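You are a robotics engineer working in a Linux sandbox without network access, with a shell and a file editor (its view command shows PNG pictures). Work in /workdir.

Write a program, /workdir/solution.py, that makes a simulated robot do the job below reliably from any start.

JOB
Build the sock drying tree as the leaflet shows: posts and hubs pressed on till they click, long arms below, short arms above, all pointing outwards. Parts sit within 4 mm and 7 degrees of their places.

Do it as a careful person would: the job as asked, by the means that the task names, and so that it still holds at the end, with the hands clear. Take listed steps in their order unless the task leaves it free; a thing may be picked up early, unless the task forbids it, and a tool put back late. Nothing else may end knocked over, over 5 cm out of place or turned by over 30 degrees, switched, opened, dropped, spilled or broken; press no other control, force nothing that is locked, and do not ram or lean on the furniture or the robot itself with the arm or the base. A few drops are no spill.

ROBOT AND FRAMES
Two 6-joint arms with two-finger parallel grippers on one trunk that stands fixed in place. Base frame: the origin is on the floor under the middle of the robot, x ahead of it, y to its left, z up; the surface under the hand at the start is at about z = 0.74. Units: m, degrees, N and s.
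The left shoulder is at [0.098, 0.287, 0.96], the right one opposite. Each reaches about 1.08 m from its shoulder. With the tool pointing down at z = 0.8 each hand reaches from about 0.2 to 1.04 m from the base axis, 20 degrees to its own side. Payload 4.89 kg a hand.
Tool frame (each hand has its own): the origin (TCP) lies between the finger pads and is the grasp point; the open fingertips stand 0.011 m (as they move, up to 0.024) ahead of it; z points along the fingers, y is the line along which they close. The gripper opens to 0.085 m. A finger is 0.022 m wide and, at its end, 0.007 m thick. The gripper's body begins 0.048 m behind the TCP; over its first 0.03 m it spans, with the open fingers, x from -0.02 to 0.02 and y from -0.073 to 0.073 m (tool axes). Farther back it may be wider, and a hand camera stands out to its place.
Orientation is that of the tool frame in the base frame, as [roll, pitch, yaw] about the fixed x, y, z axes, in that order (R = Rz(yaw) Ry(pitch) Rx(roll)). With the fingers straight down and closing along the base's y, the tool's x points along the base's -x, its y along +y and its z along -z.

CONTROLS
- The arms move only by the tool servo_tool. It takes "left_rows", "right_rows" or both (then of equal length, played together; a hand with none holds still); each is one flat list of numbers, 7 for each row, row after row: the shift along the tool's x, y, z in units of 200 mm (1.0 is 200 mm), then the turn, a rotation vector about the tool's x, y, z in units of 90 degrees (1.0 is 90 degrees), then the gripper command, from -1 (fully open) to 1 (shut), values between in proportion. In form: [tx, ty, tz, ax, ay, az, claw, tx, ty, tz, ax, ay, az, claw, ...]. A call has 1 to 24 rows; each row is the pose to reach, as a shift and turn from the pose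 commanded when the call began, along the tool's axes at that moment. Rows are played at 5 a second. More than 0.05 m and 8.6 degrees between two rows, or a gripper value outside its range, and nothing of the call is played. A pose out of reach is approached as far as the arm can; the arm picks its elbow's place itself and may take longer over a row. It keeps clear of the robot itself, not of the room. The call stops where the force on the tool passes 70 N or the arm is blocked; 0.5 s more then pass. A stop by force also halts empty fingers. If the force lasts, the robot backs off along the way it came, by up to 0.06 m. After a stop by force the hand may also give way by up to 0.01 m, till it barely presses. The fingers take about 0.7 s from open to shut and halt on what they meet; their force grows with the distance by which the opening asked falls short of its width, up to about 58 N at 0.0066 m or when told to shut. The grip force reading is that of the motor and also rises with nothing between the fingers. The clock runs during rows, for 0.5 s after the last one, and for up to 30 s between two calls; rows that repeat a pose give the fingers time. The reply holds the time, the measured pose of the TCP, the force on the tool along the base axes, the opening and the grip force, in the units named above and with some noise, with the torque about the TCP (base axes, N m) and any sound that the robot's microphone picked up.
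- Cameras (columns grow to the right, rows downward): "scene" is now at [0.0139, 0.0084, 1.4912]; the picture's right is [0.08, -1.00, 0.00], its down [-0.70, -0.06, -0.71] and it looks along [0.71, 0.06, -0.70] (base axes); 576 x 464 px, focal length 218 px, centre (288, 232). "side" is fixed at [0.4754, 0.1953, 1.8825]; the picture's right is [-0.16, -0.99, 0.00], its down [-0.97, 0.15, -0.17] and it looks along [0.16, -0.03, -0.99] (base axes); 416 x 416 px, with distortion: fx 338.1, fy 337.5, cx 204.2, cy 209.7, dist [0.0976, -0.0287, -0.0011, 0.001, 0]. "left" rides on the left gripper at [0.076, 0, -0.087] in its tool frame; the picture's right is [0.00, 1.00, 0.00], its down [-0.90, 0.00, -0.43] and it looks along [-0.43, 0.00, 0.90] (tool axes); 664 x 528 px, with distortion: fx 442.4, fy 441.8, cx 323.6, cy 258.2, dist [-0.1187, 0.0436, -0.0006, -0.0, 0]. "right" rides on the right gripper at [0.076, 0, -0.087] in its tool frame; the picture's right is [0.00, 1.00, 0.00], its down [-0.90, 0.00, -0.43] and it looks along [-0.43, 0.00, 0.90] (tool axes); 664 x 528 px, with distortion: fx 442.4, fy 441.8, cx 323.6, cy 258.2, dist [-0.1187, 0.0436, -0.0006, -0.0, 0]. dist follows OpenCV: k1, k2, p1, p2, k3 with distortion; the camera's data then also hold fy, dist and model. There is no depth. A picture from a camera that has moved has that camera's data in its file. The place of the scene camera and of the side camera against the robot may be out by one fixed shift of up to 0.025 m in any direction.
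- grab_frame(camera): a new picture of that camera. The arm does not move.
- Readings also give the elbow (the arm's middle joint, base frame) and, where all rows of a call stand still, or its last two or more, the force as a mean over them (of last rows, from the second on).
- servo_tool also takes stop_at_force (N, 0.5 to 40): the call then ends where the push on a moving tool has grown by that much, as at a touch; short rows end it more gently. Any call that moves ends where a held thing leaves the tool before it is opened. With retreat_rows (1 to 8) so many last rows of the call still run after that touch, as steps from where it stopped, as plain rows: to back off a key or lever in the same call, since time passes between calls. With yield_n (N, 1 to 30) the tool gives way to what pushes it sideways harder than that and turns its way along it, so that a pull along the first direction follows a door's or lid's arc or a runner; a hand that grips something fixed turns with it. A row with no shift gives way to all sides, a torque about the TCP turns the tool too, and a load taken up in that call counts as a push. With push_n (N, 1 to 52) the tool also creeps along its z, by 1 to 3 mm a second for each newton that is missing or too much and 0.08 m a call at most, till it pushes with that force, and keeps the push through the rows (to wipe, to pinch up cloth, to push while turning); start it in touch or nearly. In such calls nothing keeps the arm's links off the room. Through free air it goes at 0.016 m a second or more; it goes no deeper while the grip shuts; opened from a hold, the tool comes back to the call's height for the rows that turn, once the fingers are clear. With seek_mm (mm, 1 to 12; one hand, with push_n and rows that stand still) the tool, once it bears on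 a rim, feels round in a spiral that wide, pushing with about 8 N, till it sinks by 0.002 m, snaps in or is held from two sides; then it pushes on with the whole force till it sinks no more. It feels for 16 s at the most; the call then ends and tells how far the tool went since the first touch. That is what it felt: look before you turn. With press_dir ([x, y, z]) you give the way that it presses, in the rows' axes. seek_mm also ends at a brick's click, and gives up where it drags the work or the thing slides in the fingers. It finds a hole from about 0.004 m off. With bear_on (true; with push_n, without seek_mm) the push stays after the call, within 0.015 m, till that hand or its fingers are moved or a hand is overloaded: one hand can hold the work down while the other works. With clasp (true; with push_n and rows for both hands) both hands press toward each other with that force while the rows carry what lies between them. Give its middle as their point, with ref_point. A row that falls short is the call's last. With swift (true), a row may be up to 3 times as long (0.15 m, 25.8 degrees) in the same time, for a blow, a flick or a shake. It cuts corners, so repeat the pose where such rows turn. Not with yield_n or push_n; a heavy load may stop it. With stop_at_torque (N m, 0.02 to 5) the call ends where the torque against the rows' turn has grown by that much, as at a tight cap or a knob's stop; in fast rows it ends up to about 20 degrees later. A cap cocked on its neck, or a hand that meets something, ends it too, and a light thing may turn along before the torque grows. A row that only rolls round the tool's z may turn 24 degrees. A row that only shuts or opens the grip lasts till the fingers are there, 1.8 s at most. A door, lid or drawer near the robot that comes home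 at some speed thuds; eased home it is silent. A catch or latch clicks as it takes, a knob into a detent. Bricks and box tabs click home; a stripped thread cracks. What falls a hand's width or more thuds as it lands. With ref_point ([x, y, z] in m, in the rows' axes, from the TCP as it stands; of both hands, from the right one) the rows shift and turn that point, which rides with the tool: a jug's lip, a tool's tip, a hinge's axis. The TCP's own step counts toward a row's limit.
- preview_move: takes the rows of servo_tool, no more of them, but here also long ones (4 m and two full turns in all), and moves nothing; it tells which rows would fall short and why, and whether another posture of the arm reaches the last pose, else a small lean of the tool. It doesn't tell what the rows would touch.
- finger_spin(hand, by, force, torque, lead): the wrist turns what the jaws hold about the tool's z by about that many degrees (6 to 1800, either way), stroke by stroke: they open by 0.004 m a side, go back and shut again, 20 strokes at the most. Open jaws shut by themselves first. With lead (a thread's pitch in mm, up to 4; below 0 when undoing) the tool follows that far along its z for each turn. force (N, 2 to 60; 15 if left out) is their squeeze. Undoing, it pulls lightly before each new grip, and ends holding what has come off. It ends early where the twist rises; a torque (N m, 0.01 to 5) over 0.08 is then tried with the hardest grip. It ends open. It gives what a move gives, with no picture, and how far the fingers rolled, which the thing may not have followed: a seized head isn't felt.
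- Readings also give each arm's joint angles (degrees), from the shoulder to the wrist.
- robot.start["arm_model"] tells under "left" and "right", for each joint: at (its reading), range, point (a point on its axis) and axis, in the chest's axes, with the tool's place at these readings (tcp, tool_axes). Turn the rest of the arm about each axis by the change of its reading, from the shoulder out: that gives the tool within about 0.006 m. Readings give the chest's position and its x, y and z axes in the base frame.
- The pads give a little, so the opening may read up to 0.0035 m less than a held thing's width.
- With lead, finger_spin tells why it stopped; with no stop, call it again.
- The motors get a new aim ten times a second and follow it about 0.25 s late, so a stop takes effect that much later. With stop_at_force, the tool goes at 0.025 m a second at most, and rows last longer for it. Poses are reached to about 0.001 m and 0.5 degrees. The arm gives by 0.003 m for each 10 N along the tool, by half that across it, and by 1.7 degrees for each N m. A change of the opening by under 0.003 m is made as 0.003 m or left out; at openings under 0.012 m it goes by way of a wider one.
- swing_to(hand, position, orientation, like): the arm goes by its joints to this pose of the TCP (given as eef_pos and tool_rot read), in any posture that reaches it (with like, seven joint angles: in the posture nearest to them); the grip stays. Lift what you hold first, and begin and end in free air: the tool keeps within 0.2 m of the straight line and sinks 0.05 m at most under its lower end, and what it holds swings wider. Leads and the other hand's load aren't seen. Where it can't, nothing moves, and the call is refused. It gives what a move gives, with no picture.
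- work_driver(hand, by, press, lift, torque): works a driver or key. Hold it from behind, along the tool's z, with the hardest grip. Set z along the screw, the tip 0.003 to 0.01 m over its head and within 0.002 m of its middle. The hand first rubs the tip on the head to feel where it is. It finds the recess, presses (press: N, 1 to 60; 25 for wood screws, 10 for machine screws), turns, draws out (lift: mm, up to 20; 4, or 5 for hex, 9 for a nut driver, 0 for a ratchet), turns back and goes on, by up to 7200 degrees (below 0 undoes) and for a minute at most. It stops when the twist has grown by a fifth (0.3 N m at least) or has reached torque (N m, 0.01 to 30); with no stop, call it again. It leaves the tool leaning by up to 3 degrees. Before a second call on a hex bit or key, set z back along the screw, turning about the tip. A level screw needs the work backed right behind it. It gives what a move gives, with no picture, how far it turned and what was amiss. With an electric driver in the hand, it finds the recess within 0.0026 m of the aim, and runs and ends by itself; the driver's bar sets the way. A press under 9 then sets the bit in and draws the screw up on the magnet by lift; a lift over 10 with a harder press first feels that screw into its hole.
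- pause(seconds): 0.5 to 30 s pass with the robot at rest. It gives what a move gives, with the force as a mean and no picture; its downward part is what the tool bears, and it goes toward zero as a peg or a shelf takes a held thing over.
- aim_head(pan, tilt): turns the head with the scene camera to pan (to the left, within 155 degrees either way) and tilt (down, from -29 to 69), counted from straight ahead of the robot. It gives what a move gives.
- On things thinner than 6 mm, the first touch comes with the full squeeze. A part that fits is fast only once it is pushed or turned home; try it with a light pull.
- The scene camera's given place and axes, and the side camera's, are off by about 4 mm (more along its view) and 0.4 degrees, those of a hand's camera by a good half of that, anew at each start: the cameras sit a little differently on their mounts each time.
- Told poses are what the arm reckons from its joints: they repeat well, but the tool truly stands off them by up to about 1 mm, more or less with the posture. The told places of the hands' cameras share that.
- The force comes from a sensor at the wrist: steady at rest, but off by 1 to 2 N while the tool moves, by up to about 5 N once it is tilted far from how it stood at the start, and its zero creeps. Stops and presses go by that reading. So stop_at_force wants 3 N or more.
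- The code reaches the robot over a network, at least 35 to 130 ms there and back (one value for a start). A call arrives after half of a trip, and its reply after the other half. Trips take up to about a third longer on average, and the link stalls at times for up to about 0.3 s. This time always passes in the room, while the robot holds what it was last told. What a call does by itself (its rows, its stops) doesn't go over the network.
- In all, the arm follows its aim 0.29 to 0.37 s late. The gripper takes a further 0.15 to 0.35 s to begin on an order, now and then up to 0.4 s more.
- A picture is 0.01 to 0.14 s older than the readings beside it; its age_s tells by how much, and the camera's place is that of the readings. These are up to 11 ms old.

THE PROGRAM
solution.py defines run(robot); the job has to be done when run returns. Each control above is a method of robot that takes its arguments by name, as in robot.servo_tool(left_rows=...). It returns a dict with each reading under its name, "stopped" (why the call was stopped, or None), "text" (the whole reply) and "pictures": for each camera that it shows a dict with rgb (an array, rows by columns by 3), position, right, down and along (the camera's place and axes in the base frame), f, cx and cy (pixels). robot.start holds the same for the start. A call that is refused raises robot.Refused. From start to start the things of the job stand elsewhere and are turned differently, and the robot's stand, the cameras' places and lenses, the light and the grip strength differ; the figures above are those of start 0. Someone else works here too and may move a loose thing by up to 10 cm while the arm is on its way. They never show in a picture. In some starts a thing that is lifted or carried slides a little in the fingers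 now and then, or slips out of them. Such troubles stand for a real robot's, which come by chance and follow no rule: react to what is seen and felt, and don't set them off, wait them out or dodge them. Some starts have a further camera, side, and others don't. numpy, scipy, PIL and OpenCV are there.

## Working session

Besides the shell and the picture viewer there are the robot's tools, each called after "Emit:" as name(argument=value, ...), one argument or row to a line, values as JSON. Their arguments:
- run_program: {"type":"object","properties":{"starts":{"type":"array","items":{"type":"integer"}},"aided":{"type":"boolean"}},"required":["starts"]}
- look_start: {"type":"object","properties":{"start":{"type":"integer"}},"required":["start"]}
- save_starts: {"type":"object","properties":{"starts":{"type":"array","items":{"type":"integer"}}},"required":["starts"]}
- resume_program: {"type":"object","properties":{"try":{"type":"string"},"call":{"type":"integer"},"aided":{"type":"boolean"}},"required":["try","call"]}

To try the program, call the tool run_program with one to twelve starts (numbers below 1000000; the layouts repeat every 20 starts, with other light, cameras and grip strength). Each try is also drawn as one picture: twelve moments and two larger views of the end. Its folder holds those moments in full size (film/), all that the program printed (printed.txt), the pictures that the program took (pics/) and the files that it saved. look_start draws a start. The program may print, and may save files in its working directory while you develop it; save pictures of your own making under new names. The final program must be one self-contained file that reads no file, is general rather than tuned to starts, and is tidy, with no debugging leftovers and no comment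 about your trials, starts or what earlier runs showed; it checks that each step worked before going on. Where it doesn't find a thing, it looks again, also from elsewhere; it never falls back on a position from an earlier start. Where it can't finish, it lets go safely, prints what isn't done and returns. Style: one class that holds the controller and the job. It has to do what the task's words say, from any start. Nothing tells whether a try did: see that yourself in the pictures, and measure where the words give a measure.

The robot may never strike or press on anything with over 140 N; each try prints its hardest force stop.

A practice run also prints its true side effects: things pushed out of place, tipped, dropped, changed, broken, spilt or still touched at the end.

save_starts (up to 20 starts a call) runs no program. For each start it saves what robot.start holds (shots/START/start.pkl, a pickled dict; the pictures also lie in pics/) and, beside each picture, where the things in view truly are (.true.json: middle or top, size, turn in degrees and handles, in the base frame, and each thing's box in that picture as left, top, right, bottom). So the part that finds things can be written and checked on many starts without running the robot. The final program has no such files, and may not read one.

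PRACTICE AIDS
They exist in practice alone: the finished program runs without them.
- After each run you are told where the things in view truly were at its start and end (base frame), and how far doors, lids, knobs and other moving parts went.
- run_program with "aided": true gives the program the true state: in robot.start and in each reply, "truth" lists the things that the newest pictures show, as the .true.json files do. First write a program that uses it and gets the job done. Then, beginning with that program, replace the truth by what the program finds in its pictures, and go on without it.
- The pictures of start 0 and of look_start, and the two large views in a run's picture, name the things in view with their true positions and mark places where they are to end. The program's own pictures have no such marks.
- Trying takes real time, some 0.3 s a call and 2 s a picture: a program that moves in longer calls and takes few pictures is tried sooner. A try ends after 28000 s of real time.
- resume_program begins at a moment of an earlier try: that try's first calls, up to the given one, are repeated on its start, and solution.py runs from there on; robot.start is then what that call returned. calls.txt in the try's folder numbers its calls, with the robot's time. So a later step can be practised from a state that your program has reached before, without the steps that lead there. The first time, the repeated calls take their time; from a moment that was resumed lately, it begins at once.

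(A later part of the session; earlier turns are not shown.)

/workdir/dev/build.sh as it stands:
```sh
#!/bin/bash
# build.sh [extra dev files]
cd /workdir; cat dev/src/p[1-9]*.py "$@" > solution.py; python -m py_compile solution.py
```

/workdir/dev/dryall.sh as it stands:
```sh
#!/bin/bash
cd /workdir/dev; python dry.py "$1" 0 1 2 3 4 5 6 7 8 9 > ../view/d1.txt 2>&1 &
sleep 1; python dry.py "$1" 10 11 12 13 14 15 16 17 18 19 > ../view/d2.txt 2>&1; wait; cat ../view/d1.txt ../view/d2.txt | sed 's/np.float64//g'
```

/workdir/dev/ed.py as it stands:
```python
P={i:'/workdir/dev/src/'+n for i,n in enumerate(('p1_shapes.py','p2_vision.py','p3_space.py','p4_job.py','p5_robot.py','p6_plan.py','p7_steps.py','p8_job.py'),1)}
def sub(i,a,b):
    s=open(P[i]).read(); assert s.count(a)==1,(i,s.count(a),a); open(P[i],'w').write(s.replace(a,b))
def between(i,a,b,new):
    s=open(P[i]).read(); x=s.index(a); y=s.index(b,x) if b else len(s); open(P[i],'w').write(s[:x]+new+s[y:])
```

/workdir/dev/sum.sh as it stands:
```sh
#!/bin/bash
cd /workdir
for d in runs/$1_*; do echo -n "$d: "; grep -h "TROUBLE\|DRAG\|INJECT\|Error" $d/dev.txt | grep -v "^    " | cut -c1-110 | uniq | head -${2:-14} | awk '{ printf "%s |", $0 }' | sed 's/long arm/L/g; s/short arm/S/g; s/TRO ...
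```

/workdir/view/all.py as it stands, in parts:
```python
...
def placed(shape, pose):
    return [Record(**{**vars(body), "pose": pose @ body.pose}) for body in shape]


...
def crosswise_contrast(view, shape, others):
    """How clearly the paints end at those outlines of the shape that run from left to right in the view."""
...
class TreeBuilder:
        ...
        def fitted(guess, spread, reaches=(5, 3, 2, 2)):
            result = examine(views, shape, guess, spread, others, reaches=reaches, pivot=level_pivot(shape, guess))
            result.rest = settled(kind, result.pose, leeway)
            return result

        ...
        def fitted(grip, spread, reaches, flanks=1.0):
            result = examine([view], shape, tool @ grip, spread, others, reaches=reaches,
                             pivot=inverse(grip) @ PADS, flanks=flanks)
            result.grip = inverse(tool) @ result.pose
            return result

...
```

```bash
cd /workdir/dev; python - <<'E'
from ed import *
between(5,'''        contrasts = np.array([crosswise_contrast''','''        if result.found < 0.6:''','''        contrasts = np.array([crosswise_contrast(view, placed(shape, tool @ grip), others) for grip in grips])
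        contrasts -= 0.07 * np.abs(amounts)
        spread = (0.3, 0.5, 0.3, 0.3, 0.5, 0.3) if swings else (0.3, 0.5, 1, 0.3, 0.3, 0.3)
        best_and_still = {contrasts.argmax(), np.where(np.abs(amounts) <= 1, contrasts, -np.inf).argmax()}
        fits = {number: fitted(grips[number], spread, (3, 2, 2), 0.1) for number in best_and_still}
        result = fits[max(fits, key=lambda number: contrasts[number] + 10 * fits[number].found)]
''')
E
grep -n -B3 -A14 "TROUBLE 240" ../runs/024_start132/dev.txt | cut -c1-150;  grep -n -B8 -A10 "TROUBLE 417" ../runs/024_start130/dev.txt | cut -c1-170
```

```text
99-  [232] sight long arm 2 [573.8, 366.7, 740.0, 0.0, 0.0, 1.4] sc 0.96 f 0.99 v 1.00
100-  [234] sight long arm 2 [573.9, 366.8, 740.0, 0.0, 0.0, 1.4] sc 0.96 f 0.99 v 0.94
101-  [240] load long arm 2 [-4.7, 0.1, 6.2, 0.1, 25.8, -0.4] sc None f 0
102:TROUBLE 240 the long arm has slid far in the fingers.
103-  [243] load long arm 2 [-0.1, 0.1, -0.0, 0.2, 10.5, 0.0] sc None f 0
104-TROUBLE 243 the long arm has slid far in the fingers.
105-  [246] load long arm 2 [0.2, -0.0, -2.6, 0.1, -9.7, 0.0] sc None f 0
106-TROUBLE 246 the long arm has slid far in the fingers.
107-  [249] load long arm 2 [0.1, 0.1, 0.0, -0.0, 5.0, -0.0] sc True f 0
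108-spot long arm 2 ('left', np.int64(0), [620.0, 157.2, 740.0, 0.0, 0.0, 90.0], np.float64(0.29))
109-  [251] load long arm 2 [0.0, 0.1, 0.0, -0.1, -0.0, -0.1] sc True f 0
110-  [254 t=587.4] stopped=stopped in row 6 (left hand): the force on the tool changed by as much as was asked; the commanded pose now li heard=None
111-  [257] sight long arm 2 [629.1, 160.8, 740.0, 0.0, 0.0, 101.3] sc 0.92 f 0.89 v 1.00
112-[257 t=590.6] pick left long arm 2 0
113-  [259] sight long arm 2 [629.5, 160.5, 740.0, 0.0, 0.0, 101.5] sc 0.95 f 0.96 v 1.00
114-  [261] sight long arm 2 [629.7, 160.5, 740.0, 0.0, 0.0, 101.5] sc 0.95 f 0.94 v 0.94
115-  [267] load long arm 2 [0.0, 0.1, 0.1, 0.1, -0.1, -0.1] sc True f 0
116-  [267] sight foot [741.2, 49.8, 740.0, 0.0, 0.0, 0.3] sc 0.88 f 0.89 v 0.83
152-  [400] load short arm 2 [-0.0, 0.0, -0.0, 0.0, -0.0, -0.0] sc True f 0
153-  [400] sight foot [659.8, 21.0, 740.0, 0.0, 0.0, 52.5] sc 0.86 f 0.85 v 0.87
154-  [402 t=836.3] stopped=stopped in row 15 (right hand): the force on the tool changed by as much as was asked; the commanded pose now  heard=None
155-  [403] push 8 short arm 2 1.6 -> 1.3
156-  [407] sight short arm 2 [657.2, 43.9, 954.5, -0.5, 0.6, 97.5] sc 0.93 f 0.93 v 0.86
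157-[407 t=843.3] pick right short arm 3 0
158-  [410] sight short arm 3 [381.4, -454.0, 740.0, 0.0, 0.0, -15.6] sc 0.89 f 0.94 v 1.00
159-  [412] sight short arm 3 [381.3, -453.9, 740.0, 0.0, 0.0, -15.6] sc 0.89 f 0.93 v 1.00
160:TROUBLE 417 the right hand fell short of its aim.
161-  [420] load short arm 3 [0.1, 0.0, 0.1, 0.2, -2.3, -0.2] sc True f 0
162-spot short arm 3 ('right', np.int64(0), [802.2, -200.0, 740.0, 0.0, 0.0, 0.0], np.float64(0.19))
163-  [423] load short arm 3 [2.6, 0.0, 0.5, 0.2, -32.4, -0.3] sc None f 0
164-TROUBLE 423 the short arm has slid far in the fingers.
165-  [426] load short arm 3 [0.1, -0.0, 0.0, -0.1, 0.0, 0.1] sc True f 0
166-spot short arm 3 ('right', np.int64(0), [682.2, -200.0, 740.0, 0.0, 0.0, 0.0], np.float64(0.18))
167-  [428] load short arm 3 [-0.0, -0.0, -0.0, 0.0, -0.5, -0.0] sc True f 0
168-  [431 t=897.1] stopped=stopped in row 10 (right hand): the force on the tool changed by as much as was asked; the commanded pose now  heard=None
169-  [434] sight short arm 3 [682.9, -201.4, 740.0, 0.0, 0.0, 2.1] sc 0.91 f 0.92 v 0.85
170-[434 t=900.2] pick right short arm 3 0
```

```bash
cd /workdir/dev; ./build.sh dev/wrap.py dev/x_dev.py; awk 'length>120' src/*.py; timeout 570 ./dryall.sh "[0]" | cut -c1-150
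```

```text
0 0 26s [([740.0, -0.0, 740.0, 0.0, 0.0, 0.0], (0.24))] rrrllRlllllrlRLrR 1623   carry 84 s exposure 3.26 seat 0.042
1 0 26s [([640.0, 100.0, 740.0, 0.0, 0.0, 60.0], (0.24))] lllllrlllrRrrr 1442   carry 91 s exposure 5.62 seat 0.047
2 0 13s [([615.0, -50.0, 740.0, 0.0, 0.0, 0.0], (0.25))] llllLlllLlrrrlr 1473   carry 89 s exposure 3.18 seat 0.039
3 0 19s [([640.0, 125.0, 740.0, 0.0, 0.0, 45.0], (0.21))] llllllLllrrlll 1348   carry 84 s exposure 3.91 seat 0.051
4 0 28s [([640.0, 125.0, 740.0, 0.0, 0.0, 75.0], (0.2))] llllllrlllrllL 1420   carry 89 s exposure 3.64 seat 0.053
5 0 71s [([740.0, 50.0, 740.0, 0.0, 0.0, 45.0], (0.24))] llrlllllllLlrLRrL 1758  {'the left hand has no free route': 1} carry 124 s exposure 4.87 seat
6 0 29s [([740.0, -75.0, 740.0, 0.0, 0.0, 15.0], (0.24))] lllrlrLlRrlrrrRr 1611   carry 95 s exposure 4.81 seat 0.041
7 0 17s [([615.0, 125.0, 740.0, 0.0, 0.0, 75.0], (0.22))] llllllrlrrrlr 1471   carry 99 s exposure 5.15 seat 0.058
8 0 18s [([740.0, -50.0, 740.0, 0.0, 0.0, 60.0], (0.24))] lllrrrlllrrrLr 1453   carry 79 s exposure 3.21 seat 0.047
9 0 14s [([590.0, -225.0, 740.0, 0.0, 0.0, 0.0], (0.23))] rrllrrllrlrRrrR 1587   carry 94 s exposure 3.59 seat 0.049
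10 0 15s [([515.0, -75.0, 740.0, 0.0, 0.0, 0.0], (0.17))] rlllllllrlrrrRR 1443   carry 92 s exposure 7.55 seat 0.093
11 0 22s [([715.0, -0.0, 740.0, 0.0, 0.0, 0.0], (0.17))] rllllllllrrRlr 1416   carry 95 s exposure 3.94 seat 0.069
12 0 32s [([740.0, 50.0, 740.0, 0.0, 0.0, 0.0], (0.24))] rrlrllRlllllRrLrL 1638   carry 85 s exposure 5.76 seat 0.048
13 0 32s [([740.0, 50.0, 740.0, 0.0, 0.0, 0.0], (0.23))] lllllrLllllrrLrL 1546   carry 80 s exposure 5.10 seat 0.050
14 0 22s [([665.0, 75.0, 740.0, 0.0, 0.0, 0.0], (0.24))] llllrllLllrllLr 1435   carry 88 s exposure 5.17 seat 0.042
15 0 23s [([740.0, -75.0, 740.0, 0.0, 0.0, 30.0], (0.22))] lrrllLlrlllrrRRl 1618   carry 101 s exposure 4.09 seat 0.051
16 0 22s [([690.0, 50.0, 740.0, 0.0, 0.0, 45.0], (0.24))] lllrLllllrrrrr 1485   carry 86 s exposure 5.22 seat 0.042
17 0 11s [([715.0, 50.0, 740.0, 0.0, 0.0, 30.0], (0.25))] lllllllllrlrrL 1321   carry 78 s exposure 2.71 seat 0.039
18 0 18s [([590.0, -0.0, 740.0, 0.0, 0.0, 0.0], (0.24))] llllrlLlllrlRrr 1485   carry 88 s exposure 4.61 seat 0.046
19 0 13s [([690.0, -75.0, 740.0, 0.0, 0.0, 30.0], (0.22))] lllllllllrRrrr 1357   carry 87 s exposure 3.73 seat 0.053
```

Emit:
run_program(
  starts=[150,141,143,144,145,147,151,154,157,159,146,170],
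  aided=true,
)

```text
start 150: the program ran to its end; ended at 853 s after 382 calls; force stops 0; side effects: none; picture: runs/025_start150/film.png
truly, at the start (base frame, m): round foot middle [0.488, 0.064, 0.761], turned 78.0 degrees; long arm middle [0.421, 0.259, 0.757], turned -7.0 degrees; long arm middle [0.683, 0.211, 0.757], turned 7.0 degrees; long arm middle [0.567, 0.476, 0.757], turned 8.0 degrees; long arm middle [0.544, 0.357, 0.757], turned -8.0 degrees; short arm middle [0.357, -0.071, 0.757], turned 91.0 degrees; short arm middle [0.456, -0.317, 0.757], turned 137.0 degrees; short arm middle [0.437, -0.469, 0.757], turned -16.0 degrees; short arm middle [0.453, -0.407, 0.757], turned 4.0 degrees; thick post middle [0.688, 0.358, 0.79], turned -72.0 degrees; middle hub middle [0.534, -0.212, 0.763], turned 104.0 degrees; thin post middle [0.707, 0.297, 0.79], turned -117.0 degrees; knob hub middle [0.638, -0.468, 0.766], turned -28.0 degrees; post holder middle [0.698, 0.327, 0.752], turned -72.0 degrees; leaflet middle [0.793, -0.076, 0.873], turned -73.0 degrees
truly, at the end (base frame, m): round foot middle [0.491, -0.075, 0.761], turned 45.0 degrees; long arm middle [0.565, -0.149, 0.865], turned -45.0 degrees; long arm middle [0.417, -0.001, 0.865], turned 135.0 degrees; long arm middle [0.565, -0.001, 0.865], turned 45.0 degrees; long arm middle [0.418, -0.149, 0.865], turned -135.0 degrees; short arm middle [0.571, -0.075, 0.974], turned 0.0 degrees; short arm middle [0.491, -0.155, 0.974], turned -90.0 degrees; short arm middle [0.491, 0.004, 0.974], turned 90.0 degrees; short arm middle [0.412, -0.075, 0.974], turned 180.0 degrees; thick post middle [0.491, -0.075, 0.812], turned 45.0 degrees; middle hub middle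 [0.491, -0.075, 0.867], turned 135.0 degrees; thin post middle [0.491, -0.075, 0.92], turned 45.0 degrees; knob hub middle [0.491, -0.075, 0.978], turned 45.0 degrees; brown carton back wall middle [0.451, -0.741, 0.865], turned to 90.0 degrees (shut 90.0, open 0.0); brown carton back bottom flap middle [0.36, -0.741, 0.865], turned to 0.1 degrees (shut 90.0, open 0.0); brown carton back top flap middle [0.542, -0.741, 0.865], turned to 0.2 degrees (shut 90.0, open 0.0)
truly, parts that move: brown carton back wall turns from 90 (shut) to 0 (open) degrees: 90 at the start, 90 to 90 on the way, 90 at the end; brown carton back bottom flap turns from 90 (shut) to 0 (open) degrees: 0.1 at the start, 0.1 to 0.1 on the way, 0.1 at the end; brown carton back top flap turns from 90 (shut) to 0 (open) degrees: 0.2 at the start, 0.2 to 0.2 on the way, 0.2 at the end; brown carton left top flap turns from 90 (shut) to 0 (open) degrees: 0.7 at the start, 0.7 to 0.7 on the way, 0.7 at the end; brown carton left wall turns from 90 (shut) to 0 (open) degrees: 90 at the start, 90 to 90 on the way, 90 at the end
The sock drying tree is built.
real 913 sim 853.0 setbacks 0

start 141: the program ran to its end; ended at 834 s after 374 calls; force stops 0; side effects: none; picture: runs/025_start141/film.png
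truly, at the start (base frame, m): round foot middle [0.608, 0.14, 0.761], turned -2.0 degrees; long arm middle [0.564, 0.335, 0.757], turned 0.0 degrees; long arm middle [0.536, 0.277, 0.757], turned 167.0 degrees; long arm middle [0.599, 0.493, 0.757], turned 8.0 degrees; long arm middle [0.6, 0.376, 0.757], turned -4.0 degrees; short arm middle [0.661, -0.023, 0.757], turned 44.0 degrees; short arm middle [0.622, -0.33, 0.757], turned -158.0 degrees; short arm middle [0.501, -0.203, 0.757], turned 134.0 degrees; short arm middle [0.728, -0.198, 0.757], turned -153.0 degrees; thick post middle [0.816, 0.325, 0.79], turned -102.0 degrees; middle hub middle [0.49, -0.077, 0.763], turned 95.0 degrees; thin post middle [0.802, 0.262, 0.79], turned -147.0 degrees; knob hub middle [0.887, -0.304, 0.766], turned -89.0 degrees; post holder middle [0.809, 0.294, 0.752], turned -102.0 degrees
truly, at the end (base frame, m): round foot middle [0.641, 0.1, 0.761], turned -30.0 degrees; long arm middle [0.693, 0.191, 0.865], turned 60.0 degrees; long arm middle [0.55, 0.152, 0.865], turned 150.0 degrees; long arm middle [0.59, 0.009, 0.865], turned -120.0 degrees; long arm middle [0.732, 0.048, 0.865], turned -30.0 degrees; short arm middle [0.62, 0.177, 0.974], turned 105.0 degrees; short arm middle [0.564, 0.079, 0.974], turned -165.0 degrees; short arm middle [0.718, 0.121, 0.974], turned 15.0 degrees; short arm middle [0.662, 0.023, 0.974], turned -75.0 degrees; thick post middle [0.641, 0.1, 0.812], turned 60.0 degrees; middle hub middle [0.641, 0.1, 0.867], turned 60.0 degrees; thin post middle [0.641, 0.1, 0.92], turned 60.0 degrees; knob hub middle [0.641, 0.1, 0.978], turned -30.0 degrees; brown carton back bottom flap middle [0.46, -0.741, 0.865], turned to 0.1 degrees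 (shut 90.0, open 0.0); brown carton back wall middle [0.551, -0.741, 0.865], turned to 90.0 degrees (shut 90.0, open 0.0); brown carton back top flap middle [0.642, -0.741, 0.865], turned to 0.2 degrees (shut 90.0, open 0.0)
truly, parts that move: brown carton back bottom flap turns from 90 (shut) to 0 (open) degrees: 0.1 at the start, 0.1 to 0.1 on the way, 0.1 at the end; brown carton back wall turns from 90 (shut) to 0 (open) degrees: 90 at the start, 90 to 90 on the way, 90 at the end; brown carton back top flap turns from 90 (shut) to 0 (open) degrees: 0.2 at the start, 0.2 to 0.2 on the way, 0.2 at the end; brown carton left top flap turns from 90 (shut) to 0 (open) degrees: 0.7 at the start, 0.7 to 0.7 on the way, 0.7 at the end
The sock drying tree is built.
real 925 sim 834.1 setbacks 0

start 143: the program ran to its end; ended at 871 s after 408 calls; force stops 0; side effects: none; picture: runs/025_start143/film.png
truly, at the start (base frame, m): round foot middle [0.657, 0.114, 0.761], turned -152.0 degrees; long arm middle [0.468, -0.002, 0.757], turned -78.0 degrees; long arm middle [0.452, 0.213, 0.757], turned -68.0 degrees; long arm middle [0.492, 0.436, 0.757], turned 19.0 degrees; long arm middle [0.575, 0.536, 0.757], turned -157.0 degrees; short arm middle [0.462, -0.195, 0.757], turned -27.0 degrees; short arm middle [0.452, -0.39, 0.757], turned -72.0 degrees; short arm middle [0.704, -0.106, 0.757], turned -16.0 degrees; short arm middle [0.479, -0.131, 0.757], turned 1.0 degrees; thick post middle [0.803, 0.371, 0.79], turned -56.0 degrees; middle hub middle [0.658, -0.202, 0.763], turned 168.0 degrees; thin post middle [0.839, 0.317, 0.79], turned -101.0 degrees; knob hub middle [0.679, -0.359, 0.766], turned -81.0 degrees; post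 holder middle [0.821, 0.344, 0.752], turned -56.0 degrees; brown carton back top flap middle [0.592, -0.691, 0.865], turned to 0.2 degrees (shut 90.0, open 0.0); brown carton back wall middle [0.501, -0.691, 0.865], turned to 90.0 degrees (shut 90.0, open 0.0)
truly, at the end (base frame, m): round foot middle [0.616, 0.125, 0.761], turned -120.0 degrees; long arm middle [0.563, 0.035, 0.865], turned -120.0 degrees; long arm middle [0.526, 0.178, 0.865], turned 150.0 degrees; long arm middle [0.669, 0.215, 0.865], turned 60.0 degrees; long arm middle [0.706, 0.073, 0.865], turned -30.0 degrees; short arm middle [0.636, 0.048, 0.974], turned -75.0 degrees; short arm middle [0.693, 0.145, 0.974], turned 15.0 degrees; short arm middle [0.539, 0.105, 0.974], turned -165.0 degrees; short arm middle [0.596, 0.202, 0.974], turned 105.0 degrees; thick post middle [0.616, 0.125, 0.812], turned 60.0 degrees; middle hub middle [0.616, 0.125, 0.867], turned -120.0 degrees; thin post middle [0.616, 0.125, 0.92], turned 60.0 degrees; knob hub middle [0.616, 0.125, 0.978], turned -30.0 degrees; brown carton back bottom flap middle [0.41, -0.691, 0.865], turned to 0.1 degrees (shut 90.0, open 0.0); brown carton back wall middle [0.501, -0.691, 0.865], turned to 90.0 degrees (shut 90.0, open 0.0); brown carton back top flap middle [0.592, -0.691, 0.865], turned to 0.2 degrees (shut 90.0, open 0.0)
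truly, parts that move: brown carton back top flap turns from 90 (shut) to 0 (open) degrees: 0.2 at the start, 0.2 to 0.2 on the way, 0.2 at the end; brown carton back wall turns from 90 (shut) to 0 (open) degrees: 90 at the start, 90 to 90 on the way, 90 at the end; brown carton back bottom flap turns from 90 (shut) to 0 (open) degrees: 0.1 at the start, 0.1 to 0.1 on the way, 0.1 at the end; brown carton left bottom flap turns from 90 (shut) to 0 (open) degrees: 1.2 at the start, 1.2 to 1.2 on the way, 1.2 at the end
The sock drying tree is built.
real 955 sim 871.1 setbacks 1

start 144: the program ran to its end; ended at 859 s after 393 calls; force stops 0; side effects: none; picture: runs/025_start144/film.png
truly, at the start (base frame, m): round foot middle [0.697, 0.182, 0.761], turned -101.0 degrees; long arm middle [0.579, 0.371, 0.757], turned 9.0 degrees; long arm middle [0.477, 0.308, 0.757], turned 176.0 degrees; long arm middle [0.459, 0.426, 0.757], turned 1.0 degrees; long arm middle [0.547, 0.525, 0.757], turned 147.0 degrees; short arm middle [0.655, 0.017, 0.757], turned -5.0 degrees; short arm middle [0.51, -0.374, 0.757], turned 91.0 degrees; short arm middle [0.489, -0.001, 0.757], turned 86.0 degrees; short arm middle [0.453, -0.297, 0.757], turned 111.0 degrees; thick post middle [0.727, 0.459, 0.79], turned -99.0 degrees; middle hub middle [0.631, -0.146, 0.763], turned -28.0 degrees; thin post middle [0.717, 0.395, 0.79], turned -144.0 degrees; knob hub middle [0.626, -0.25, 0.766], turned 10.0 degrees; post holder middle [0.722, 0.427, 0.752], turned -99.0 degrees; leaflet middle [0.942, 0.029, 0.873], turned -86.0 degrees
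truly, at the end (base frame, m): round foot middle [0.591, 0.225, 0.761], turned -135.0 degrees; long arm middle [0.518, 0.3, 0.865], turned 134.0 degrees; long arm middle [0.664, 0.151, 0.865], turned -46.0 degrees; long arm middle [0.666, 0.298, 0.865], turned 44.0 degrees; long arm middle [0.517, 0.152, 0.865], turned -136.0 degrees; short arm middle [0.59, 0.146, 0.974], turned -90.0 degrees; short arm middle [0.512, 0.226, 0.974], turned 180.0 degrees; short arm middle [0.592, 0.305, 0.974], turned 90.0 degrees; short arm middle [0.671, 0.224, 0.974], turned 0.0 degrees; thick post middle [0.591, 0.225, 0.812], turned 44.0 degrees; middle hub middle [0.591, 0.225, 0.867], turned -46.0 degrees; thin post middle [0.591, 0.225, 0.92], turned 44.0 degrees; knob hub middle [0.591, 0.225, 0.978], turned 45.0 degrees; brown carton back bottom flap middle [0.41, -0.641, 0.865], turned to 0.1 degrees (shut 90.0, open 0.0); brown carton back wall middle [0.501, -0.641, 0.865], turned to 90.0 degrees (shut 90.0, open 0.0); brown carton back top flap middle [0.592, -0.641, 0.865], turned to 0.2 degrees (shut 90.0, open 0.0)
truly, parts that move: brown carton back bottom flap turns from 90 (shut) to 0 (open) degrees: 0.1 at the start, 0.1 to 0.1 on the way, 0.1 at the end; brown carton back wall turns from 90 (shut) to 0 (open) degrees: 90 at the start, 90 to 90 on the way, 90 at the end; brown carton back top flap turns from 90 (shut) to 0 (open) degrees: 0.2 at the start, 0.2 to 0.2 on the way, 0.2 at the end; brown carton left top flap turns from 90 (shut) to 0 (open) degrees: 0.7 at the start, 0.7 to 0.7 on the way, 0.7 at the end; brown carton left bottom flap turns from 90 (shut) to 0 (open) degrees: 1.2 at the start, 1.2 to 1.2 on the way, 1.2 at the end
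The sock drying tree is built.
real 940 sim 859.3 setbacks 0

start 145: the program ran to its end; ended at 991 s after 444 calls; force stops 0; side effects: none; picture: runs/025_start145/film.png
truly, at the start (base frame, m): round foot middle [0.754, 0.056, 0.761], turned -80.0 degrees; long arm middle [0.93, 0.075, 0.757], turned -75.0 degrees; long arm middle [0.766, 0.23, 0.757], turned -5.0 degrees; long arm middle [0.689, 0.341, 0.757], turned 6.0 degrees; long arm middle [0.674, 0.437, 0.757], turned 166.0 degrees; short arm middle [0.877, -0.105, 0.757], turned -14.0 degrees; short arm middle [0.603, 0.11, 0.757], turned 96.0 degrees; short arm middle [0.673, -0.087, 0.757], turned -176.0 degrees; short arm middle [0.757, -0.249, 0.757], turned -115.0 degrees; thick post middle [0.918, 0.348, 0.79], turned -83.0 degrees; middle hub middle [0.584, -0.24, 0.763], turned 0.0 degrees; thin post middle [0.925, 0.284, 0.79], turned -128.0 degrees; knob hub middle [0.819, -0.438, 0.766], turned 62.0 degrees; post holder middle [0.922, 0.316, 0.752], turned -83.0 degrees
truly, at the end (base frame, m): round foot middle [0.742, 0.05, 0.761], turned -45.0 degrees; long arm middle [0.816, 0.124, 0.865], turned 45.0 degrees; long arm middle [0.668, 0.124, 0.865], turned 135.0 degrees; long arm middle [0.815, -0.024, 0.865], turned -45.0 degrees; long arm middle [0.668, -0.024, 0.865], turned -135.0 degrees; short arm middle [0.742, 0.13, 0.974], turned 90.0 degrees; short arm middle [0.821, 0.05, 0.974], turned 0.0 degrees; short arm middle [0.741, -0.029, 0.974], turned -90.0 degrees; short arm middle [0.662, 0.051, 0.974], turned 180.0 degrees; thick post middle [0.742, 0.05, 0.812], turned 45.0 degrees; middle hub middle [0.742, 0.05, 0.867], turned -45.0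 degrees; thin post middle [0.742, 0.05, 0.92], turned 45.0 degrees; knob hub middle [0.742, 0.05, 0.978], turned 135.0 degrees; brown carton back bottom flap middle [0.56, -0.691, 0.865], turned to 0.1 degrees (shut 90.0, open 0.0); brown carton back wall middle [0.651, -0.69, 0.865], turned to 90.0 degrees (shut 90.0, open 0.0); brown carton right bottom flap middle [0.564, -0.83, 0.893], turned to 1.1 degrees (shut 90.0, open 0.0)
truly, parts that move: brown carton back bottom flap turns from 90 (shut) to 0 (open) degrees: 0.1 at the start, 0.1 to 0.1 on the way, 0.1 at the end; brown carton back wall turns from 90 (shut) to 0 (open) degrees: 90 at the start, 90 to 90 on the way, 90 at the end; brown carton right bottom flap turns from 90 (shut) to 0 (open) degrees: 1.1 at the start, 1.1 to 1.1 on the way, 1.1 at the end; brown carton back top flap turns from 90 (shut) to 0 (open) degrees: 0.2 at the start, 0.2 to 0.2 on the way, 0.2 at the end; brown carton left top flap turns from 90 (shut) to 0 (open) degrees: 0.7 at the start, 0.7 to 0.7 on the way, 0.7 at the end
The sock drying tree is built.
real 1091 sim 991.3 setbacks 1

start 147: the program ran to its end; ended at 876 s after 402 calls; force stops 0; side effects: none; picture: runs/025_start147/film.png
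truly, at the start (base frame, m): round foot middle [0.673, 0.132, 0.761], turned 74.0 degrees; long arm middle [0.539, 0.278, 0.757], turned -8.0 degrees; long arm middle [0.545, 0.331, 0.757], turned 2.0 degrees; long arm middle [0.571, 0.378, 0.757], turned -4.0 degrees; long arm middle [0.637, 0.53, 0.757], turned -178.0 degrees; short arm middle [0.735, -0.055, 0.757], turned 161.0 degrees; short arm middle [0.829, -0.208, 0.757], turned -46.0 degrees; short arm middle [0.549, -0.178, 0.757], turned 56.0 degrees; short arm middle [0.541, -0.418, 0.757], turned 4.0 degrees; thick post middle [0.708, 0.377, 0.79], turned -79.0 degrees; middle hub middle [0.563, -0.045, 0.763], turned -81.0 degrees; thin post middle [0.72, 0.314, 0.79], turned -124.0 degrees; knob hub middle [0.717, -0.345, 0.766], turned 4.0 degrees; post holder middle [0.714, 0.345, 0.752], turned -79.0 degrees; leaflet middle [0.957, 0.168, 0.873], turned -103.0 degrees
truly, at the end (base frame, m): round foot middle [0.616, 0.099, 0.761], turned 15.0 degrees; long arm middle [0.587, 0.2, 0.865], turned 106.0 degrees; long arm middle [0.644, -0.001, 0.865], turned -74.0 degrees; long arm middle [0.716, 0.128, 0.865], turned 16.0 degrees; long arm middle [0.515, 0.072, 0.865], turned -164.0 degrees; short arm middle [0.654, 0.169, 0.974], turned 61.0 degrees; short arm middle [0.546, 0.138, 0.974], turned 151.0 degrees; short arm middle [0.577, 0.03, 0.974], turned -119.0 degrees; short arm middle [0.685, 0.061, 0.974], turned -29.0 degrees; thick post middle [0.616, 0.099, 0.812], turned 16.0 degrees; middle hub middle [0.616, 0.099, 0.867], turned -74.0 degrees; thin post middle [0.616, 0.099, 0.92], turned 16.0 degrees; knob hub middle [0.616, 0.099, 0.978], turned 16.0 degrees; brown carton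 back bottom flap middle [0.46, -0.691, 0.865], turned to 0.1 degrees (shut 90.0, open 0.0); brown carton back wall middle [0.551, -0.691, 0.865], turned to 90.0 degrees (shut 90.0, open 0.0); brown carton back top flap middle [0.642, -0.691, 0.865], turned to 0.2 degrees (shut 90.0, open 0.0)
truly, parts that move: brown carton back bottom flap turns from 90 (shut) to 0 (open) degrees: 0.1 at the start, 0.1 to 0.1 on the way, 0.1 at the end; brown carton back wall turns from 90 (shut) to 0 (open) degrees: 90 at the start, 90 to 90 on the way, 90 at the end; brown carton back top flap turns from 90 (shut) to 0 (open) degrees: 0.2 at the start, 0.2 to 0.2 on the way, 0.2 at the end; brown carton left bottom flap turns from 90 (shut) to 0 (open) degrees: 1.2 at the start, 1.2 to 1.2 on the way, 1.2 at the end
The sock drying tree is built.
real 1038 sim 875.9 setbacks 1

start 151: the program ran to its end; ended at 847 s after 384 calls; force stops 0; side effects: none; picture: runs/025_start151/film.png
truly, at the start (base frame, m): round foot middle [0.722, -0.037, 0.761], turned 117.0 degrees; long arm middle [0.495, 0.026, 0.757], turned 37.0 degrees; long arm middle [0.705, 0.239, 0.757], turned -4.0 degrees; long arm middle [0.533, 0.363, 0.757], turned 148.0 degrees; long arm middle [0.559, 0.142, 0.757], turned -3.0 degrees; short arm middle [0.513, -0.224, 0.757], turned -63.0 degrees; short arm middle [0.515, -0.094, 0.757], turned 153.0 degrees; short arm middle [0.611, -0.333, 0.757], turned 178.0 degrees; short arm middle [0.521, -0.46, 0.757], turned 31.0 degrees; thick post middle [0.788, 0.379, 0.79], turned -123.0 degrees; middle hub middle [0.651, -0.224, 0.763], turned 93.0 degrees; thin post middle [0.753, 0.325, 0.79], turned -168.0 degrees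; knob hub middle [0.797, -0.249, 0.766], turned -36.0 degrees; post holder middle [0.771, 0.352, 0.752], turned -123.0 degrees; leaflet middle [0.982, 0.092, 0.873], turned -90.0 degrees
truly, at the end (base frame, m): round foot middle [0.716, -0.001, 0.761], turned 90.0 degrees; long arm middle [0.717, -0.105, 0.865], turned -90.0 degrees; long arm middle [0.612, -0.001, 0.865], turned -180.0 degrees; long arm middle [0.821, 0.0, 0.865], turned 0.0 degrees; long arm middle [0.716, 0.104, 0.865], turned 90.0 degrees; short arm middle [0.773, 0.055, 0.974], turned 45.0 degrees; short arm middle [0.66, -0.056, 0.974], turned -135.0 degrees; short arm middle [0.772, -0.057, 0.974], turned -45.0 degrees; short arm middle [0.66, 0.056, 0.974], turned 135.0 degrees; thick post middle [0.716, -0.001, 0.812], turned 0.0 degrees; middle hub middle [0.716, -0.001, 0.867], turned 90.0 degrees; thin post middle [0.716, -0.001, 0.92], turned 0.0 degrees; knob hub middle [0.716, -0.001, 0.978], turned -90.0 degrees; brown carton back bottom flap middle [0.46, -0.741, 0.865], turned to 0.1 degrees (shut 90.0, open 0.0); brown carton back wall middle [0.551, -0.741, 0.865], turned to 90.0 degrees (shut 90.0, open 0.0); brown carton back top flap middle [0.642, -0.741, 0.865], turned to 0.2 degrees (shut 90.0, open 0.0)
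truly, parts that move: brown carton back bottom flap turns from 90 (shut) to 0 (open) degrees: 0.1 at the start, 0.1 to 0.1 on the way, 0.1 at the end; brown carton back wall turns from 90 (shut) to 0 (open) degrees: 90 at the start, 90 to 90 on the way, 90 at the end; brown carton back top flap turns from 90 (shut) to 0 (open) degrees: 0.2 at the start, 0.2 to 0.2 on the way, 0.2 at the end; brown carton left top flap turns from 90 (shut) to 0 (open) degrees: 0.7 at the start, 0.7 to 0.7 on the way, 0.7 at the end; brown carton left bottom flap turns from 90 (shut) to 0 (open) degrees: 1.2 at the start, 1.2 to 1.2 on the way, 1.2 at the end
The sock drying tree is built.
real 956 sim 847.4 setbacks 1

start 154: the program ran to its end; ended at 936 s after 422 calls; force stops 0; side effects: none; picture: runs/025_start154/film.png
truly, at the start (base frame, m): round foot middle [0.755, 0.065, 0.761], turned 5.0 degrees; long arm middle [0.659, 0.571, 0.757], turned -178.0 degrees; long arm middle [0.528, 0.181, 0.757], turned -127.0 degrees; long arm middle [0.767, 0.196, 0.757], turned -2.0 degrees; long arm middle [0.54, 0.311, 0.757], turned -16.0 degrees; short arm middle [0.61, -0.115, 0.757], turned -42.0 degrees; short arm middle [0.532, 0.021, 0.757], turned 120.0 degrees; short arm middle [0.484, -0.119, 0.757], turned 33.0 degrees; short arm middle [0.512, -0.259, 0.757], turned 162.0 degrees; thick post middle [0.722, 0.378, 0.79], turned -88.0 degrees; middle hub middle [0.774, -0.203, 0.763], turned -96.0 degrees; thin post middle [0.724, 0.314, 0.79], turned -133.0 degrees; knob hub middle [0.665, -0.254, 0.766], turned 10.0 degrees; post holder middle [0.723, 0.346, 0.752], turned -88.0 degrees; leaflet middle [0.997, 0.01, 0.873], turned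 -90.0 degrees
truly, at the end (base frame, m): round foot middle [0.666, -0.025, 0.761], turned -45.0 degrees; long arm middle [0.591, -0.098, 0.865], turned -136.0 degrees; long arm middle [0.593, 0.05, 0.865], turned 134.0 degrees; long arm middle [0.741, 0.047, 0.865], turned 44.0 degrees; long arm middle [0.739, -0.1, 0.865], turned -46.0 degrees; short arm middle [0.667, 0.054, 0.974], turned 89.0 degrees; short arm middle [0.745, -0.027, 0.974], turned -1.0 degrees; short arm middle [0.665, -0.105, 0.974], turned -91.0 degrees; short arm middle [0.586, -0.024, 0.974], turned 179.0 degrees; thick post middle [0.666, -0.025, 0.812], turned 44.0 degrees; middle hub middle [0.666, -0.025, 0.867], turned -136.0 degrees; thin post middle [0.666, -0.025, 0.92], turned 44.0 degrees; knob hub middle [0.666, -0.025, 0.978], turned 44.0 degrees; brown carton back bottom flap middle [0.46, -0.691, 0.865], turned to 0.1 degrees (shut 90.0, open 0.0); brown carton back wall middle [0.551, -0.691, 0.865], turned to 90.0 degrees (shut 90.0, open 0.0); brown carton back top flap middle [0.642, -0.691, 0.865], turned to 0.2 degrees (shut 90.0, open 0.0)
truly, parts that move: brown carton back bottom flap turns from 90 (shut) to 0 (open) degrees: 0.1 at the start, 0.1 to 0.1 on the way, 0.1 at the end; brown carton back wall turns from 90 (shut) to 0 (open) degrees: 90 at the start, 90 to 90 on the way, 90 at the end; brown carton back top flap turns from 90 (shut) to 0 (open) degrees: 0.2 at the start, 0.2 to 0.2 on the way, 0.2 at the end; brown carton left top flap turns from 90 (shut) to 0 (open) degrees: 0.7 at the start, 0.7 to 0.7 on the way, 0.7 at the end; brown carton left bottom flap turns from 90 (shut) to 0 (open) degrees: 1.2 at the start, 1.2 to 1.2 on the way, 1.2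 at the end; brown carton left wall turns from 90 (shut) to 0 (open) degrees: 90 at the start, 90 to 90 on the way, 90 at the end
The sock drying tree is built.
real 1069 sim 936.0 setbacks 2

start 157: the program ran to its end; ended at 979 s after 446 calls; force stops 0; side effects: none; picture: runs/025_start157/film.png
truly, at the start (base frame, m): round foot middle [0.699, 0.073, 0.761], turned -5.0 degrees; long arm middle [0.61, 0.254, 0.757], turned 14.0 degrees; long arm middle [0.634, 0.359, 0.757], turned -4.0 degrees; long arm middle [0.804, 0.228, 0.757], turned 7.0 degrees; long arm middle [0.663, 0.53, 0.757], turned 4.0 degrees; short arm middle [0.594, -0.07, 0.757], turned 11.0 degrees; short arm middle [0.564, -0.199, 0.757], turned 27.0 degrees; short arm middle [0.588, -0.365, 0.757], turned 123.0 degrees; short arm middle [0.759, -0.3, 0.757], turned 9.0 degrees; thick post middle [0.788, 0.388, 0.79], turned -67.0 degrees; middle hub middle [0.882, 0.096, 0.763], turned 51.0 degrees; thin post middle [0.813, 0.329, 0.79], turned -112.0 degrees; knob hub middle [0.742, -0.167, 0.766], turned -135.0 degrees
truly, at the end (base frame, m): round foot middle [0.73, -0.018, 0.761], turned 63.0 degrees; long arm middle [0.775, 0.076, 0.865], turned 64.0 degrees; long arm middle [0.824, -0.064, 0.865], turned -26.0 degrees; long arm middle [0.636, 0.028, 0.865], turned 154.0 degrees; long arm middle [0.684, -0.112, 0.864], turned -116.0 degrees; short arm middle [0.756, -0.093, 0.974], turned -71.0 degrees; short arm middle [0.704, 0.058, 0.974], turned 109.0 degrees; short arm middle [0.655, -0.043, 0.974], turned -161.0 degrees; short arm middle [0.805, 0.008, 0.974], turned 19.0 degrees; thick post middle [0.73, -0.018, 0.812], turned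 64.0 degrees; middle hub middle [0.73, -0.018, 0.867], turned 64.0 degrees; thin post middle [0.73, -0.018, 0.92], turned 65.0 degrees; knob hub middle [0.73, -0.018, 0.978], turned -26.0 degrees; brown carton back bottom flap middle [0.51, -0.691, 0.865], turned to 0.1 degrees (shut 90.0, open 0.0); brown carton back wall middle [0.601, -0.691, 0.865], turned to 90.0 degrees (shut 90.0, open 0.0); brown carton right bottom flap middle [0.513, -0.83, 0.893], turned to 1.1 degrees (shut 90.0, open 0.0)
truly, parts that move: brown carton back bottom flap turns from 90 (shut) to 0 (open) degrees: 0.1 at the start, 0.1 to 0.1 on the way, 0.1 at the end; brown carton back wall turns from 90 (shut) to 0 (open) degrees: 90 at the start, 90 to 90 on the way, 90 at the end; brown carton right bottom flap turns from 90 (shut) to 0 (open) degrees: 1.1 at the start, 1.1 to 1.1 on the way, 1.1 at the end; brown carton back top flap turns from 90 (shut) to 0 (open) degrees: 0.2 at the start, 0.2 to 0.2 on the way, 0.2 at the end; brown carton left bottom flap turns from 90 (shut) to 0 (open) degrees: 1.2 at the start, 1.2 to 1.2 on the way, 1.2 at the end; brown carton left wall turns from 90 (shut) to 0 (open) degrees: 90 at the start, 90 to 90 on the way, 90 at the end; brown carton left top flap turns from 90 (shut) to 0 (open) degrees: 0.7 at the start, 0.7 to 0.7 on the way, 0.7 at the end
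The sock drying tree is built.
real 1105 sim 979.4 setbacks 5

start 159: the program ran to its end; ended at 766 s after 366 calls; force stops 0; side effects: none; picture: runs/025_start159/film.png
truly, at the start (base frame, m): round foot middle [0.726, -0.038, 0.761], turned 90.0 degrees; long arm middle [0.665, 0.233, 0.757], turned -133.0 degrees; long arm middle [0.719, 0.102, 0.757], turned -16.0 degrees; long arm middle [0.557, 0.065, 0.757], turned -63.0 degrees; long arm middle [0.67, 0.394, 0.757], turned -36.0 degrees; short arm middle [0.551, -0.188, 0.757], turned -157.0 degrees; short arm middle [0.928, -0.306, 0.757], turned -16.0 degrees; short arm middle [0.547, -0.571, 0.757], turned -39.0 degrees; short arm middle [0.543, -0.399, 0.757], turned 6.0 degrees; thick post middle [0.815, 0.34, 0.79], turned -103.0 degrees; middle hub middle [0.67, -0.21, 0.763], turned -171.0 degrees; thin post middle [0.801, 0.278, 0.79], turned -148.0 degrees; knob hub middle [0.773, -0.415, 0.766], turned 31.0 degrees; post holder middle [0.808, 0.309, 0.752], turned -103.0 degrees
truly, at the end (base frame, m): round foot middle [0.691, -0.074, 0.761], turned 30.0 degrees; long arm middle [0.64, 0.017, 0.865], turned 120.0 degrees; long arm middle [0.782, -0.022, 0.865], turned 30.0 degrees; long arm middle [0.601, -0.126, 0.865], turned -150.0 degrees; long arm middle [0.743, -0.165, 0.865], turned -60.0 degrees; short arm middle [0.671, -0.151, 0.974], turned -105.0 degrees; short arm middle [0.712, 0.002, 0.974], turned 75.0 degrees; short arm middle [0.768, -0.095, 0.974], turned -15.0 degrees; short arm middle [0.615, -0.053, 0.974], turned 165.0 degrees; thick post middle [0.691, -0.074, 0.812], turned 30.0 degrees; middle hub middle [0.691, -0.074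, 0.867], turned -150.0 degrees; thin post middle [0.691, -0.074, 0.92], turned 29.0 degrees; knob hub middle [0.691, -0.074, 0.978], turned 30.0 degrees; brown carton back bottom flap middle [0.51, -0.791, 0.865], turned to 0.1 degrees (shut 90.0, open 0.0); brown carton back wall middle [0.601, -0.791, 0.865], turned to 90.0 degrees (shut 90.0, open 0.0)
truly, parts that move: brown carton back bottom flap turns from 90 (shut) to 0 (open) degrees: 0.1 at the start, 0.1 to 0.1 on the way, 0.1 at the end; brown carton back wall turns from 90 (shut) to 0 (open) degrees: 90 at the start, 90 to 90 on the way, 90 at the end; brown carton back top flap turns from 90 (shut) to 0 (open) degrees: 0.2 at the start, 0.2 to 0.2 on the way, 0.2 at the end; brown carton left bottom flap turns from 90 (shut) to 0 (open) degrees: 1.2 at the start, 1.2 to 1.2 on the way, 1.2 at the end; brown carton left wall turns from 90 (shut) to 0 (open) degrees: 90 at the start, 90 to 90 on the way, 90 at the end
The sock drying tree is built.
real 856 sim 766.4 setbacks 0

start 146: the program ran to its end; ended at 869 s after 406 calls; force stops 0; side effects: none; picture: runs/025_start146/film.png
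truly, at the start (base frame, m): round foot middle [0.781, -0.164, 0.761], turned -85.0 degrees; long arm middle [0.643, 0.082, 0.757], turned 62.0 degrees; long arm middle [0.667, 0.236, 0.757], turned 179.0 degrees; long arm middle [0.801, 0.076, 0.757], turned -31.0 degrees; long arm middle [0.625, 0.4, 0.757], turned 37.0 degrees; short arm middle [0.609, -0.093, 0.757], turned 171.0 degrees; short arm middle [0.706, -0.433, 0.757], turned 71.0 degrees; short arm middle [0.643, -0.559, 0.757], turned -23.0 degrees; short arm middle [0.929, -0.548, 0.757], turned 8.0 degrees; thick post middle [0.845, 0.294, 0.79], turned -83.0 degrees; middle hub middle [0.81, -0.486, 0.763], turned 30.0 degrees; thin post middle [0.853, 0.231, 0.79], turned -128.0 degrees; knob hub middle [0.61, -0.292, 0.766], turned 104.0 degrees; post holder middle [0.849, 0.263, 0.752], turned -83.0 degrees
truly, at the end (base frame, m): round foot middle [0.741, -0.074, 0.761], turned -60.0 degrees; long arm middle [0.65, -0.126, 0.865], turned -151.0 degrees; long arm middle [0.832, -0.023, 0.865], turned 29.0 degrees; long arm middle [0.792, -0.165, 0.865], turned -61.0 degrees; long arm middle [0.689, 0.016, 0.865], turned 119.0 degrees; short arm middle [0.664, -0.053, 0.974], turned 165.0 degrees; short arm middle [0.762, 0.002, 0.974], turned 75.0 degrees; short arm middle [0.817, -0.095, 0.974], turned -15.0 degrees; short arm middle [0.72, -0.151, 0.974], turned -105.0 degrees; thick post middle [0.741, -0.074, 0.812], turned 30.0 degrees; middle hub middle [0.741, -0.074, 0.867], turned 29.0 degrees; thin post middle [0.741, -0.074, 0.92], turned 29.0 degrees; knob hub middle [0.741, -0.074, 0.978], turned 120.0 degrees; brown carton back bottom flap middle [0.56, -0.841, 0.865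], turned to 0.1 degrees (shut 90.0, open 0.0)
truly, parts that move: brown carton back bottom flap turns from 90 (shut) to 0 (open) degrees: 0.1 at the start, 0.1 to 0.1 on the way, 0.1 at the end; brown carton left top flap turns from 90 (shut) to 0 (open) degrees: 0.7 at the start, 0.7 to 0.7 on the way, 0.7 at the end; brown carton back top flap turns from 90 (shut) to 0 (open) degrees: 0.2 at the start, 0.2 to 0.2 on the way, 0.2 at the end; brown carton back wall turns from 90 (shut) to 0 (open) degrees: 90 at the start, 90 to 90 on the way, 90 at the end; brown carton left bottom flap turns from 90 (shut) to 0 (open) degrees: 1.2 at the start, 1.2 to 1.2 on the way, 1.2 at the end; brown carton left wall turns from 90 (shut) to 0 (open) degrees: 90 at the start, 90 to 90 on the way, 90 at the end
The sock drying tree is built.
real 931 sim 869.3 setbacks 0

start 170: the program ran to its end; ended at 876 s after 411 calls; force stops 0; side effects: none; picture: runs/025_start170/film.png
truly, at the start (base frame, m): round foot middle [0.488, 0.064, 0.761], turned 78.0 degrees; long arm middle [0.421, 0.259, 0.757], turned -7.0 degrees; long arm middle [0.683, 0.211, 0.757], turned 7.0 degrees; long arm middle [0.567, 0.476, 0.757], turned 8.0 degrees; long arm middle [0.544, 0.357, 0.757], turned -8.0 degrees; short arm middle [0.357, -0.071, 0.757], turned 91.0 degrees; short arm middle [0.456, -0.317, 0.757], turned 137.0 degrees; short arm middle [0.437, -0.469, 0.757], turned -16.0 degrees; short arm middle [0.453, -0.407, 0.757], turned 4.0 degrees; thick post middle [0.688, 0.358, 0.79], turned -72.0 degrees; middle hub middle [0.534, -0.212, 0.763], turned 104.0 degrees; thin post middle [0.707, 0.297, 0.79], turned -117.0 degrees; knob hub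 middle [0.638, -0.468, 0.766], turned -28.0 degrees; leaflet middle [0.793, -0.076, 0.873], turned -73.0 degrees; post holder middle [0.698, 0.327, 0.752], turned -72.0 degrees
truly, at the end (base frame, m): round foot middle [0.491, -0.075, 0.761], turned 0.0 degrees; long arm middle [0.491, 0.029, 0.865], turned 90.0 degrees; long arm middle [0.386, -0.074, 0.865], turned 180.0 degrees; long arm middle [0.595, -0.075, 0.865], turned 0.0 degrees; long arm middle [0.49, -0.18, 0.865], turned -90.0 degrees; short arm middle [0.434, -0.131, 0.974], turned -135.0 degrees; short arm middle [0.435, -0.019, 0.974], turned 135.0 degrees; short arm middle [0.547, -0.131, 0.974], turned -45.0 degrees; short arm middle [0.547, -0.019, 0.974], turned 45.0 degrees; thick post middle [0.491, -0.075, 0.812], turned 0.0 degrees; middle hub middle [0.491, -0.075, 0.867], turned 90.0 degrees; thin post middle [0.491, -0.075, 0.92], turned 0.0 degrees; knob hub middle [0.491, -0.075, 0.978], turned 0.0 degrees; brown carton back wall middle [0.451, -0.741, 0.865], turned to 90.0 degrees (shut 90.0, open 0.0); brown carton back bottom flap middle [0.36, -0.741, 0.865], turned to 0.1 degrees (shut 90.0, open 0.0); brown carton back top flap middle [0.542, -0.741, 0.865], turned to 0.2 degrees (shut 90.0, open 0.0)
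truly, parts that move: brown carton back wall turns from 90 (shut) to 0 (open) degrees: 90 at the start, 90 to 90 on the way, 90 at the end; brown carton back top flap turns from 90 (shut) to 0 (open) degrees: 0.2 at the start, 0.2 to 0.2 on the way, 0.2 at the end; brown carton left top flap turns from 90 (shut) to 0 (open) degrees: 0.7 at the start, 0.7 to 0.7 on the way, 0.7 at the end; brown carton left wall turns from 90 (shut) to 0 (open) degrees: 90 at the start, 90 to 90 on the way, 90 at the end; brown carton back bottom flap turns from 90 (shut) to 0 (open) degrees: 0.1 at the start, 0.1 to 0.1 on the way, 0.1 at the end
The sock drying tree is built.
real 937 sim 876.1 setbacks 2
```

```bash
cd /workdir/dev; cp -r src src_bak7; ./sum.sh 025 30; grep -v "sight\|stopped=stopped in row [0-9]* (.* hand): the force on the tool changed" ../runs/025_start157/dev.txt | grep -B4 -A4 TROUBLE | cut -c1-140 | head -70
```

```text
runs/025_start141: 
runs/025_start143: T 144 left hand  held thing left tool. |
runs/025_start144: 
runs/025_start145: T 52 left hand  held thing left tool. |
runs/025_start146: 
runs/025_start147: T 148 L has slid far in fingers. |
runs/025_start150: 
runs/025_start151: T 120 middle hub NW. |
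runs/025_start154: T 44 S NW. |T 360 S has slid far in fingers. |
runs/025_start157: T 52 S has slid far in fingers. |T 355 S has slid far in fingers. |T 361 S has slid far in fingers. |T 384 foot NW. |T 409 S has slid far in fingers. |
runs/025_start159: 
runs/025_start170: T 73 S has slid far in fingers. |T 174 left hand  held thing left tool. |
site [715.0, -0.0, 740.0, 0.0, 0.0, 45.0]
spot short arm 2 ('left', np.int64(0), [540.0, -97.8, 740.0, 0.0, 0.0, 90.0], np.float64(0.21))
[39 t=105.5] pick left short arm 2 0
  [52] load short arm 2 [-2.5, 0.0, 1.9, 0.1, 22.7, -0.6] sc None f 0
TROUBLE 52 the short arm has slid far in the fingers.
  [55] load short arm 2 [-0.0, -0.0, 0.0, 0.2, 0.0, -0.0] sc True f 0
spot short arm 2 ('left', np.int64(0), [540.0, -97.8, 740.0, 0.0, 0.0, 90.0], np.float64(0.16))
  [57] load short arm 2 [0.0, -0.0, -0.0, -0.0, 0.0, 0.0] sc False f 0
site [715.0, -0.0, 740.0, 0.0, 0.0, 45.0]
--
  [333] load short arm 3 [0.0, -0.0, 0.0, 0.1, -0.4, -0.0] sc True f 0
  [336] push 8 short arm 3 1.0 -> 0.8
[340 t=718.3] pick left short arm 2 0
  [355] load short arm 2 [-7.1, 0.1, 3.1, -0.1, 31.4, -0.5] sc None f 0
TROUBLE 355 the short arm has slid far in the fingers.
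  [358] load short arm 2 [0.1, 0.0, -0.0, 0.2, -0.1, -0.0] sc True f 0
spot short arm 2 ('left', np.int64(0), [500.0, -22.3, 740.0, 0.0, 0.0, -90.0], np.float64(0.37))
  [361] load short arm 2 [0.0, -0.0, 0.0, -0.1, 8.0, 0.0] sc None f 0
TROUBLE 361 the short arm has slid far in the fingers.
  [364] load short arm 2 [0.1, -0.0, 1.1, -0.1, -0.0, 0.1] sc True f 0
spot short arm 2 ('left', np.int64(0), [500.0, -22.3, 740.0, 0.0, 0.0, -90.0], np.float64(0.11))
  [366] load short arm 2 [-0.0, -0.0, 0.0, -0.0, 0.0, -0.0] sc False f 0
[372 t=807.5] pick right short arm 2 0
  [384] load short arm 2 [0.0, 0.2, 0.0, -0.0, -0.1, -0.1] sc True f 0
TROUBLE 384 the foot is not where it was.
  [387] load short arm 2 [0.0, -0.0, 0.0, 0.0, -0.1, -0.0] sc True f 0
  [390] identify foot [729.3, -17.5, 740.0, 0.0, 0.0, 64.2] sc 0 f 0
spot short arm 2 ('right', np.int64(0), [522.2, -480.0, 740.0, 0.0, 0.0, 0.0], np.float64(0.39))
  [393] load short arm 2 [-0.0, -0.0, 0.0, -0.0, 0.1, -0.0] sc True f 0
[399 t=872.1] pick right short arm 2 0
  [409] load short arm 2 [-3.4, 0.2, 2.6, -0.1, 22.9, 0.3] sc None f 0
TROUBLE 409 the short arm has slid far in the fingers.
  [412] load short arm 2 [-0.0, 0.0, -0.0, 0.0, 0.0, 0.0] sc False f 0
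spot short arm 2 None
  [420] identify short arm 2 [759.5, -228.3, 740.0, 0.0, 0.0, -70.6] sc 0 f 0
[420 t=919.4] pick right short arm 2 0
```

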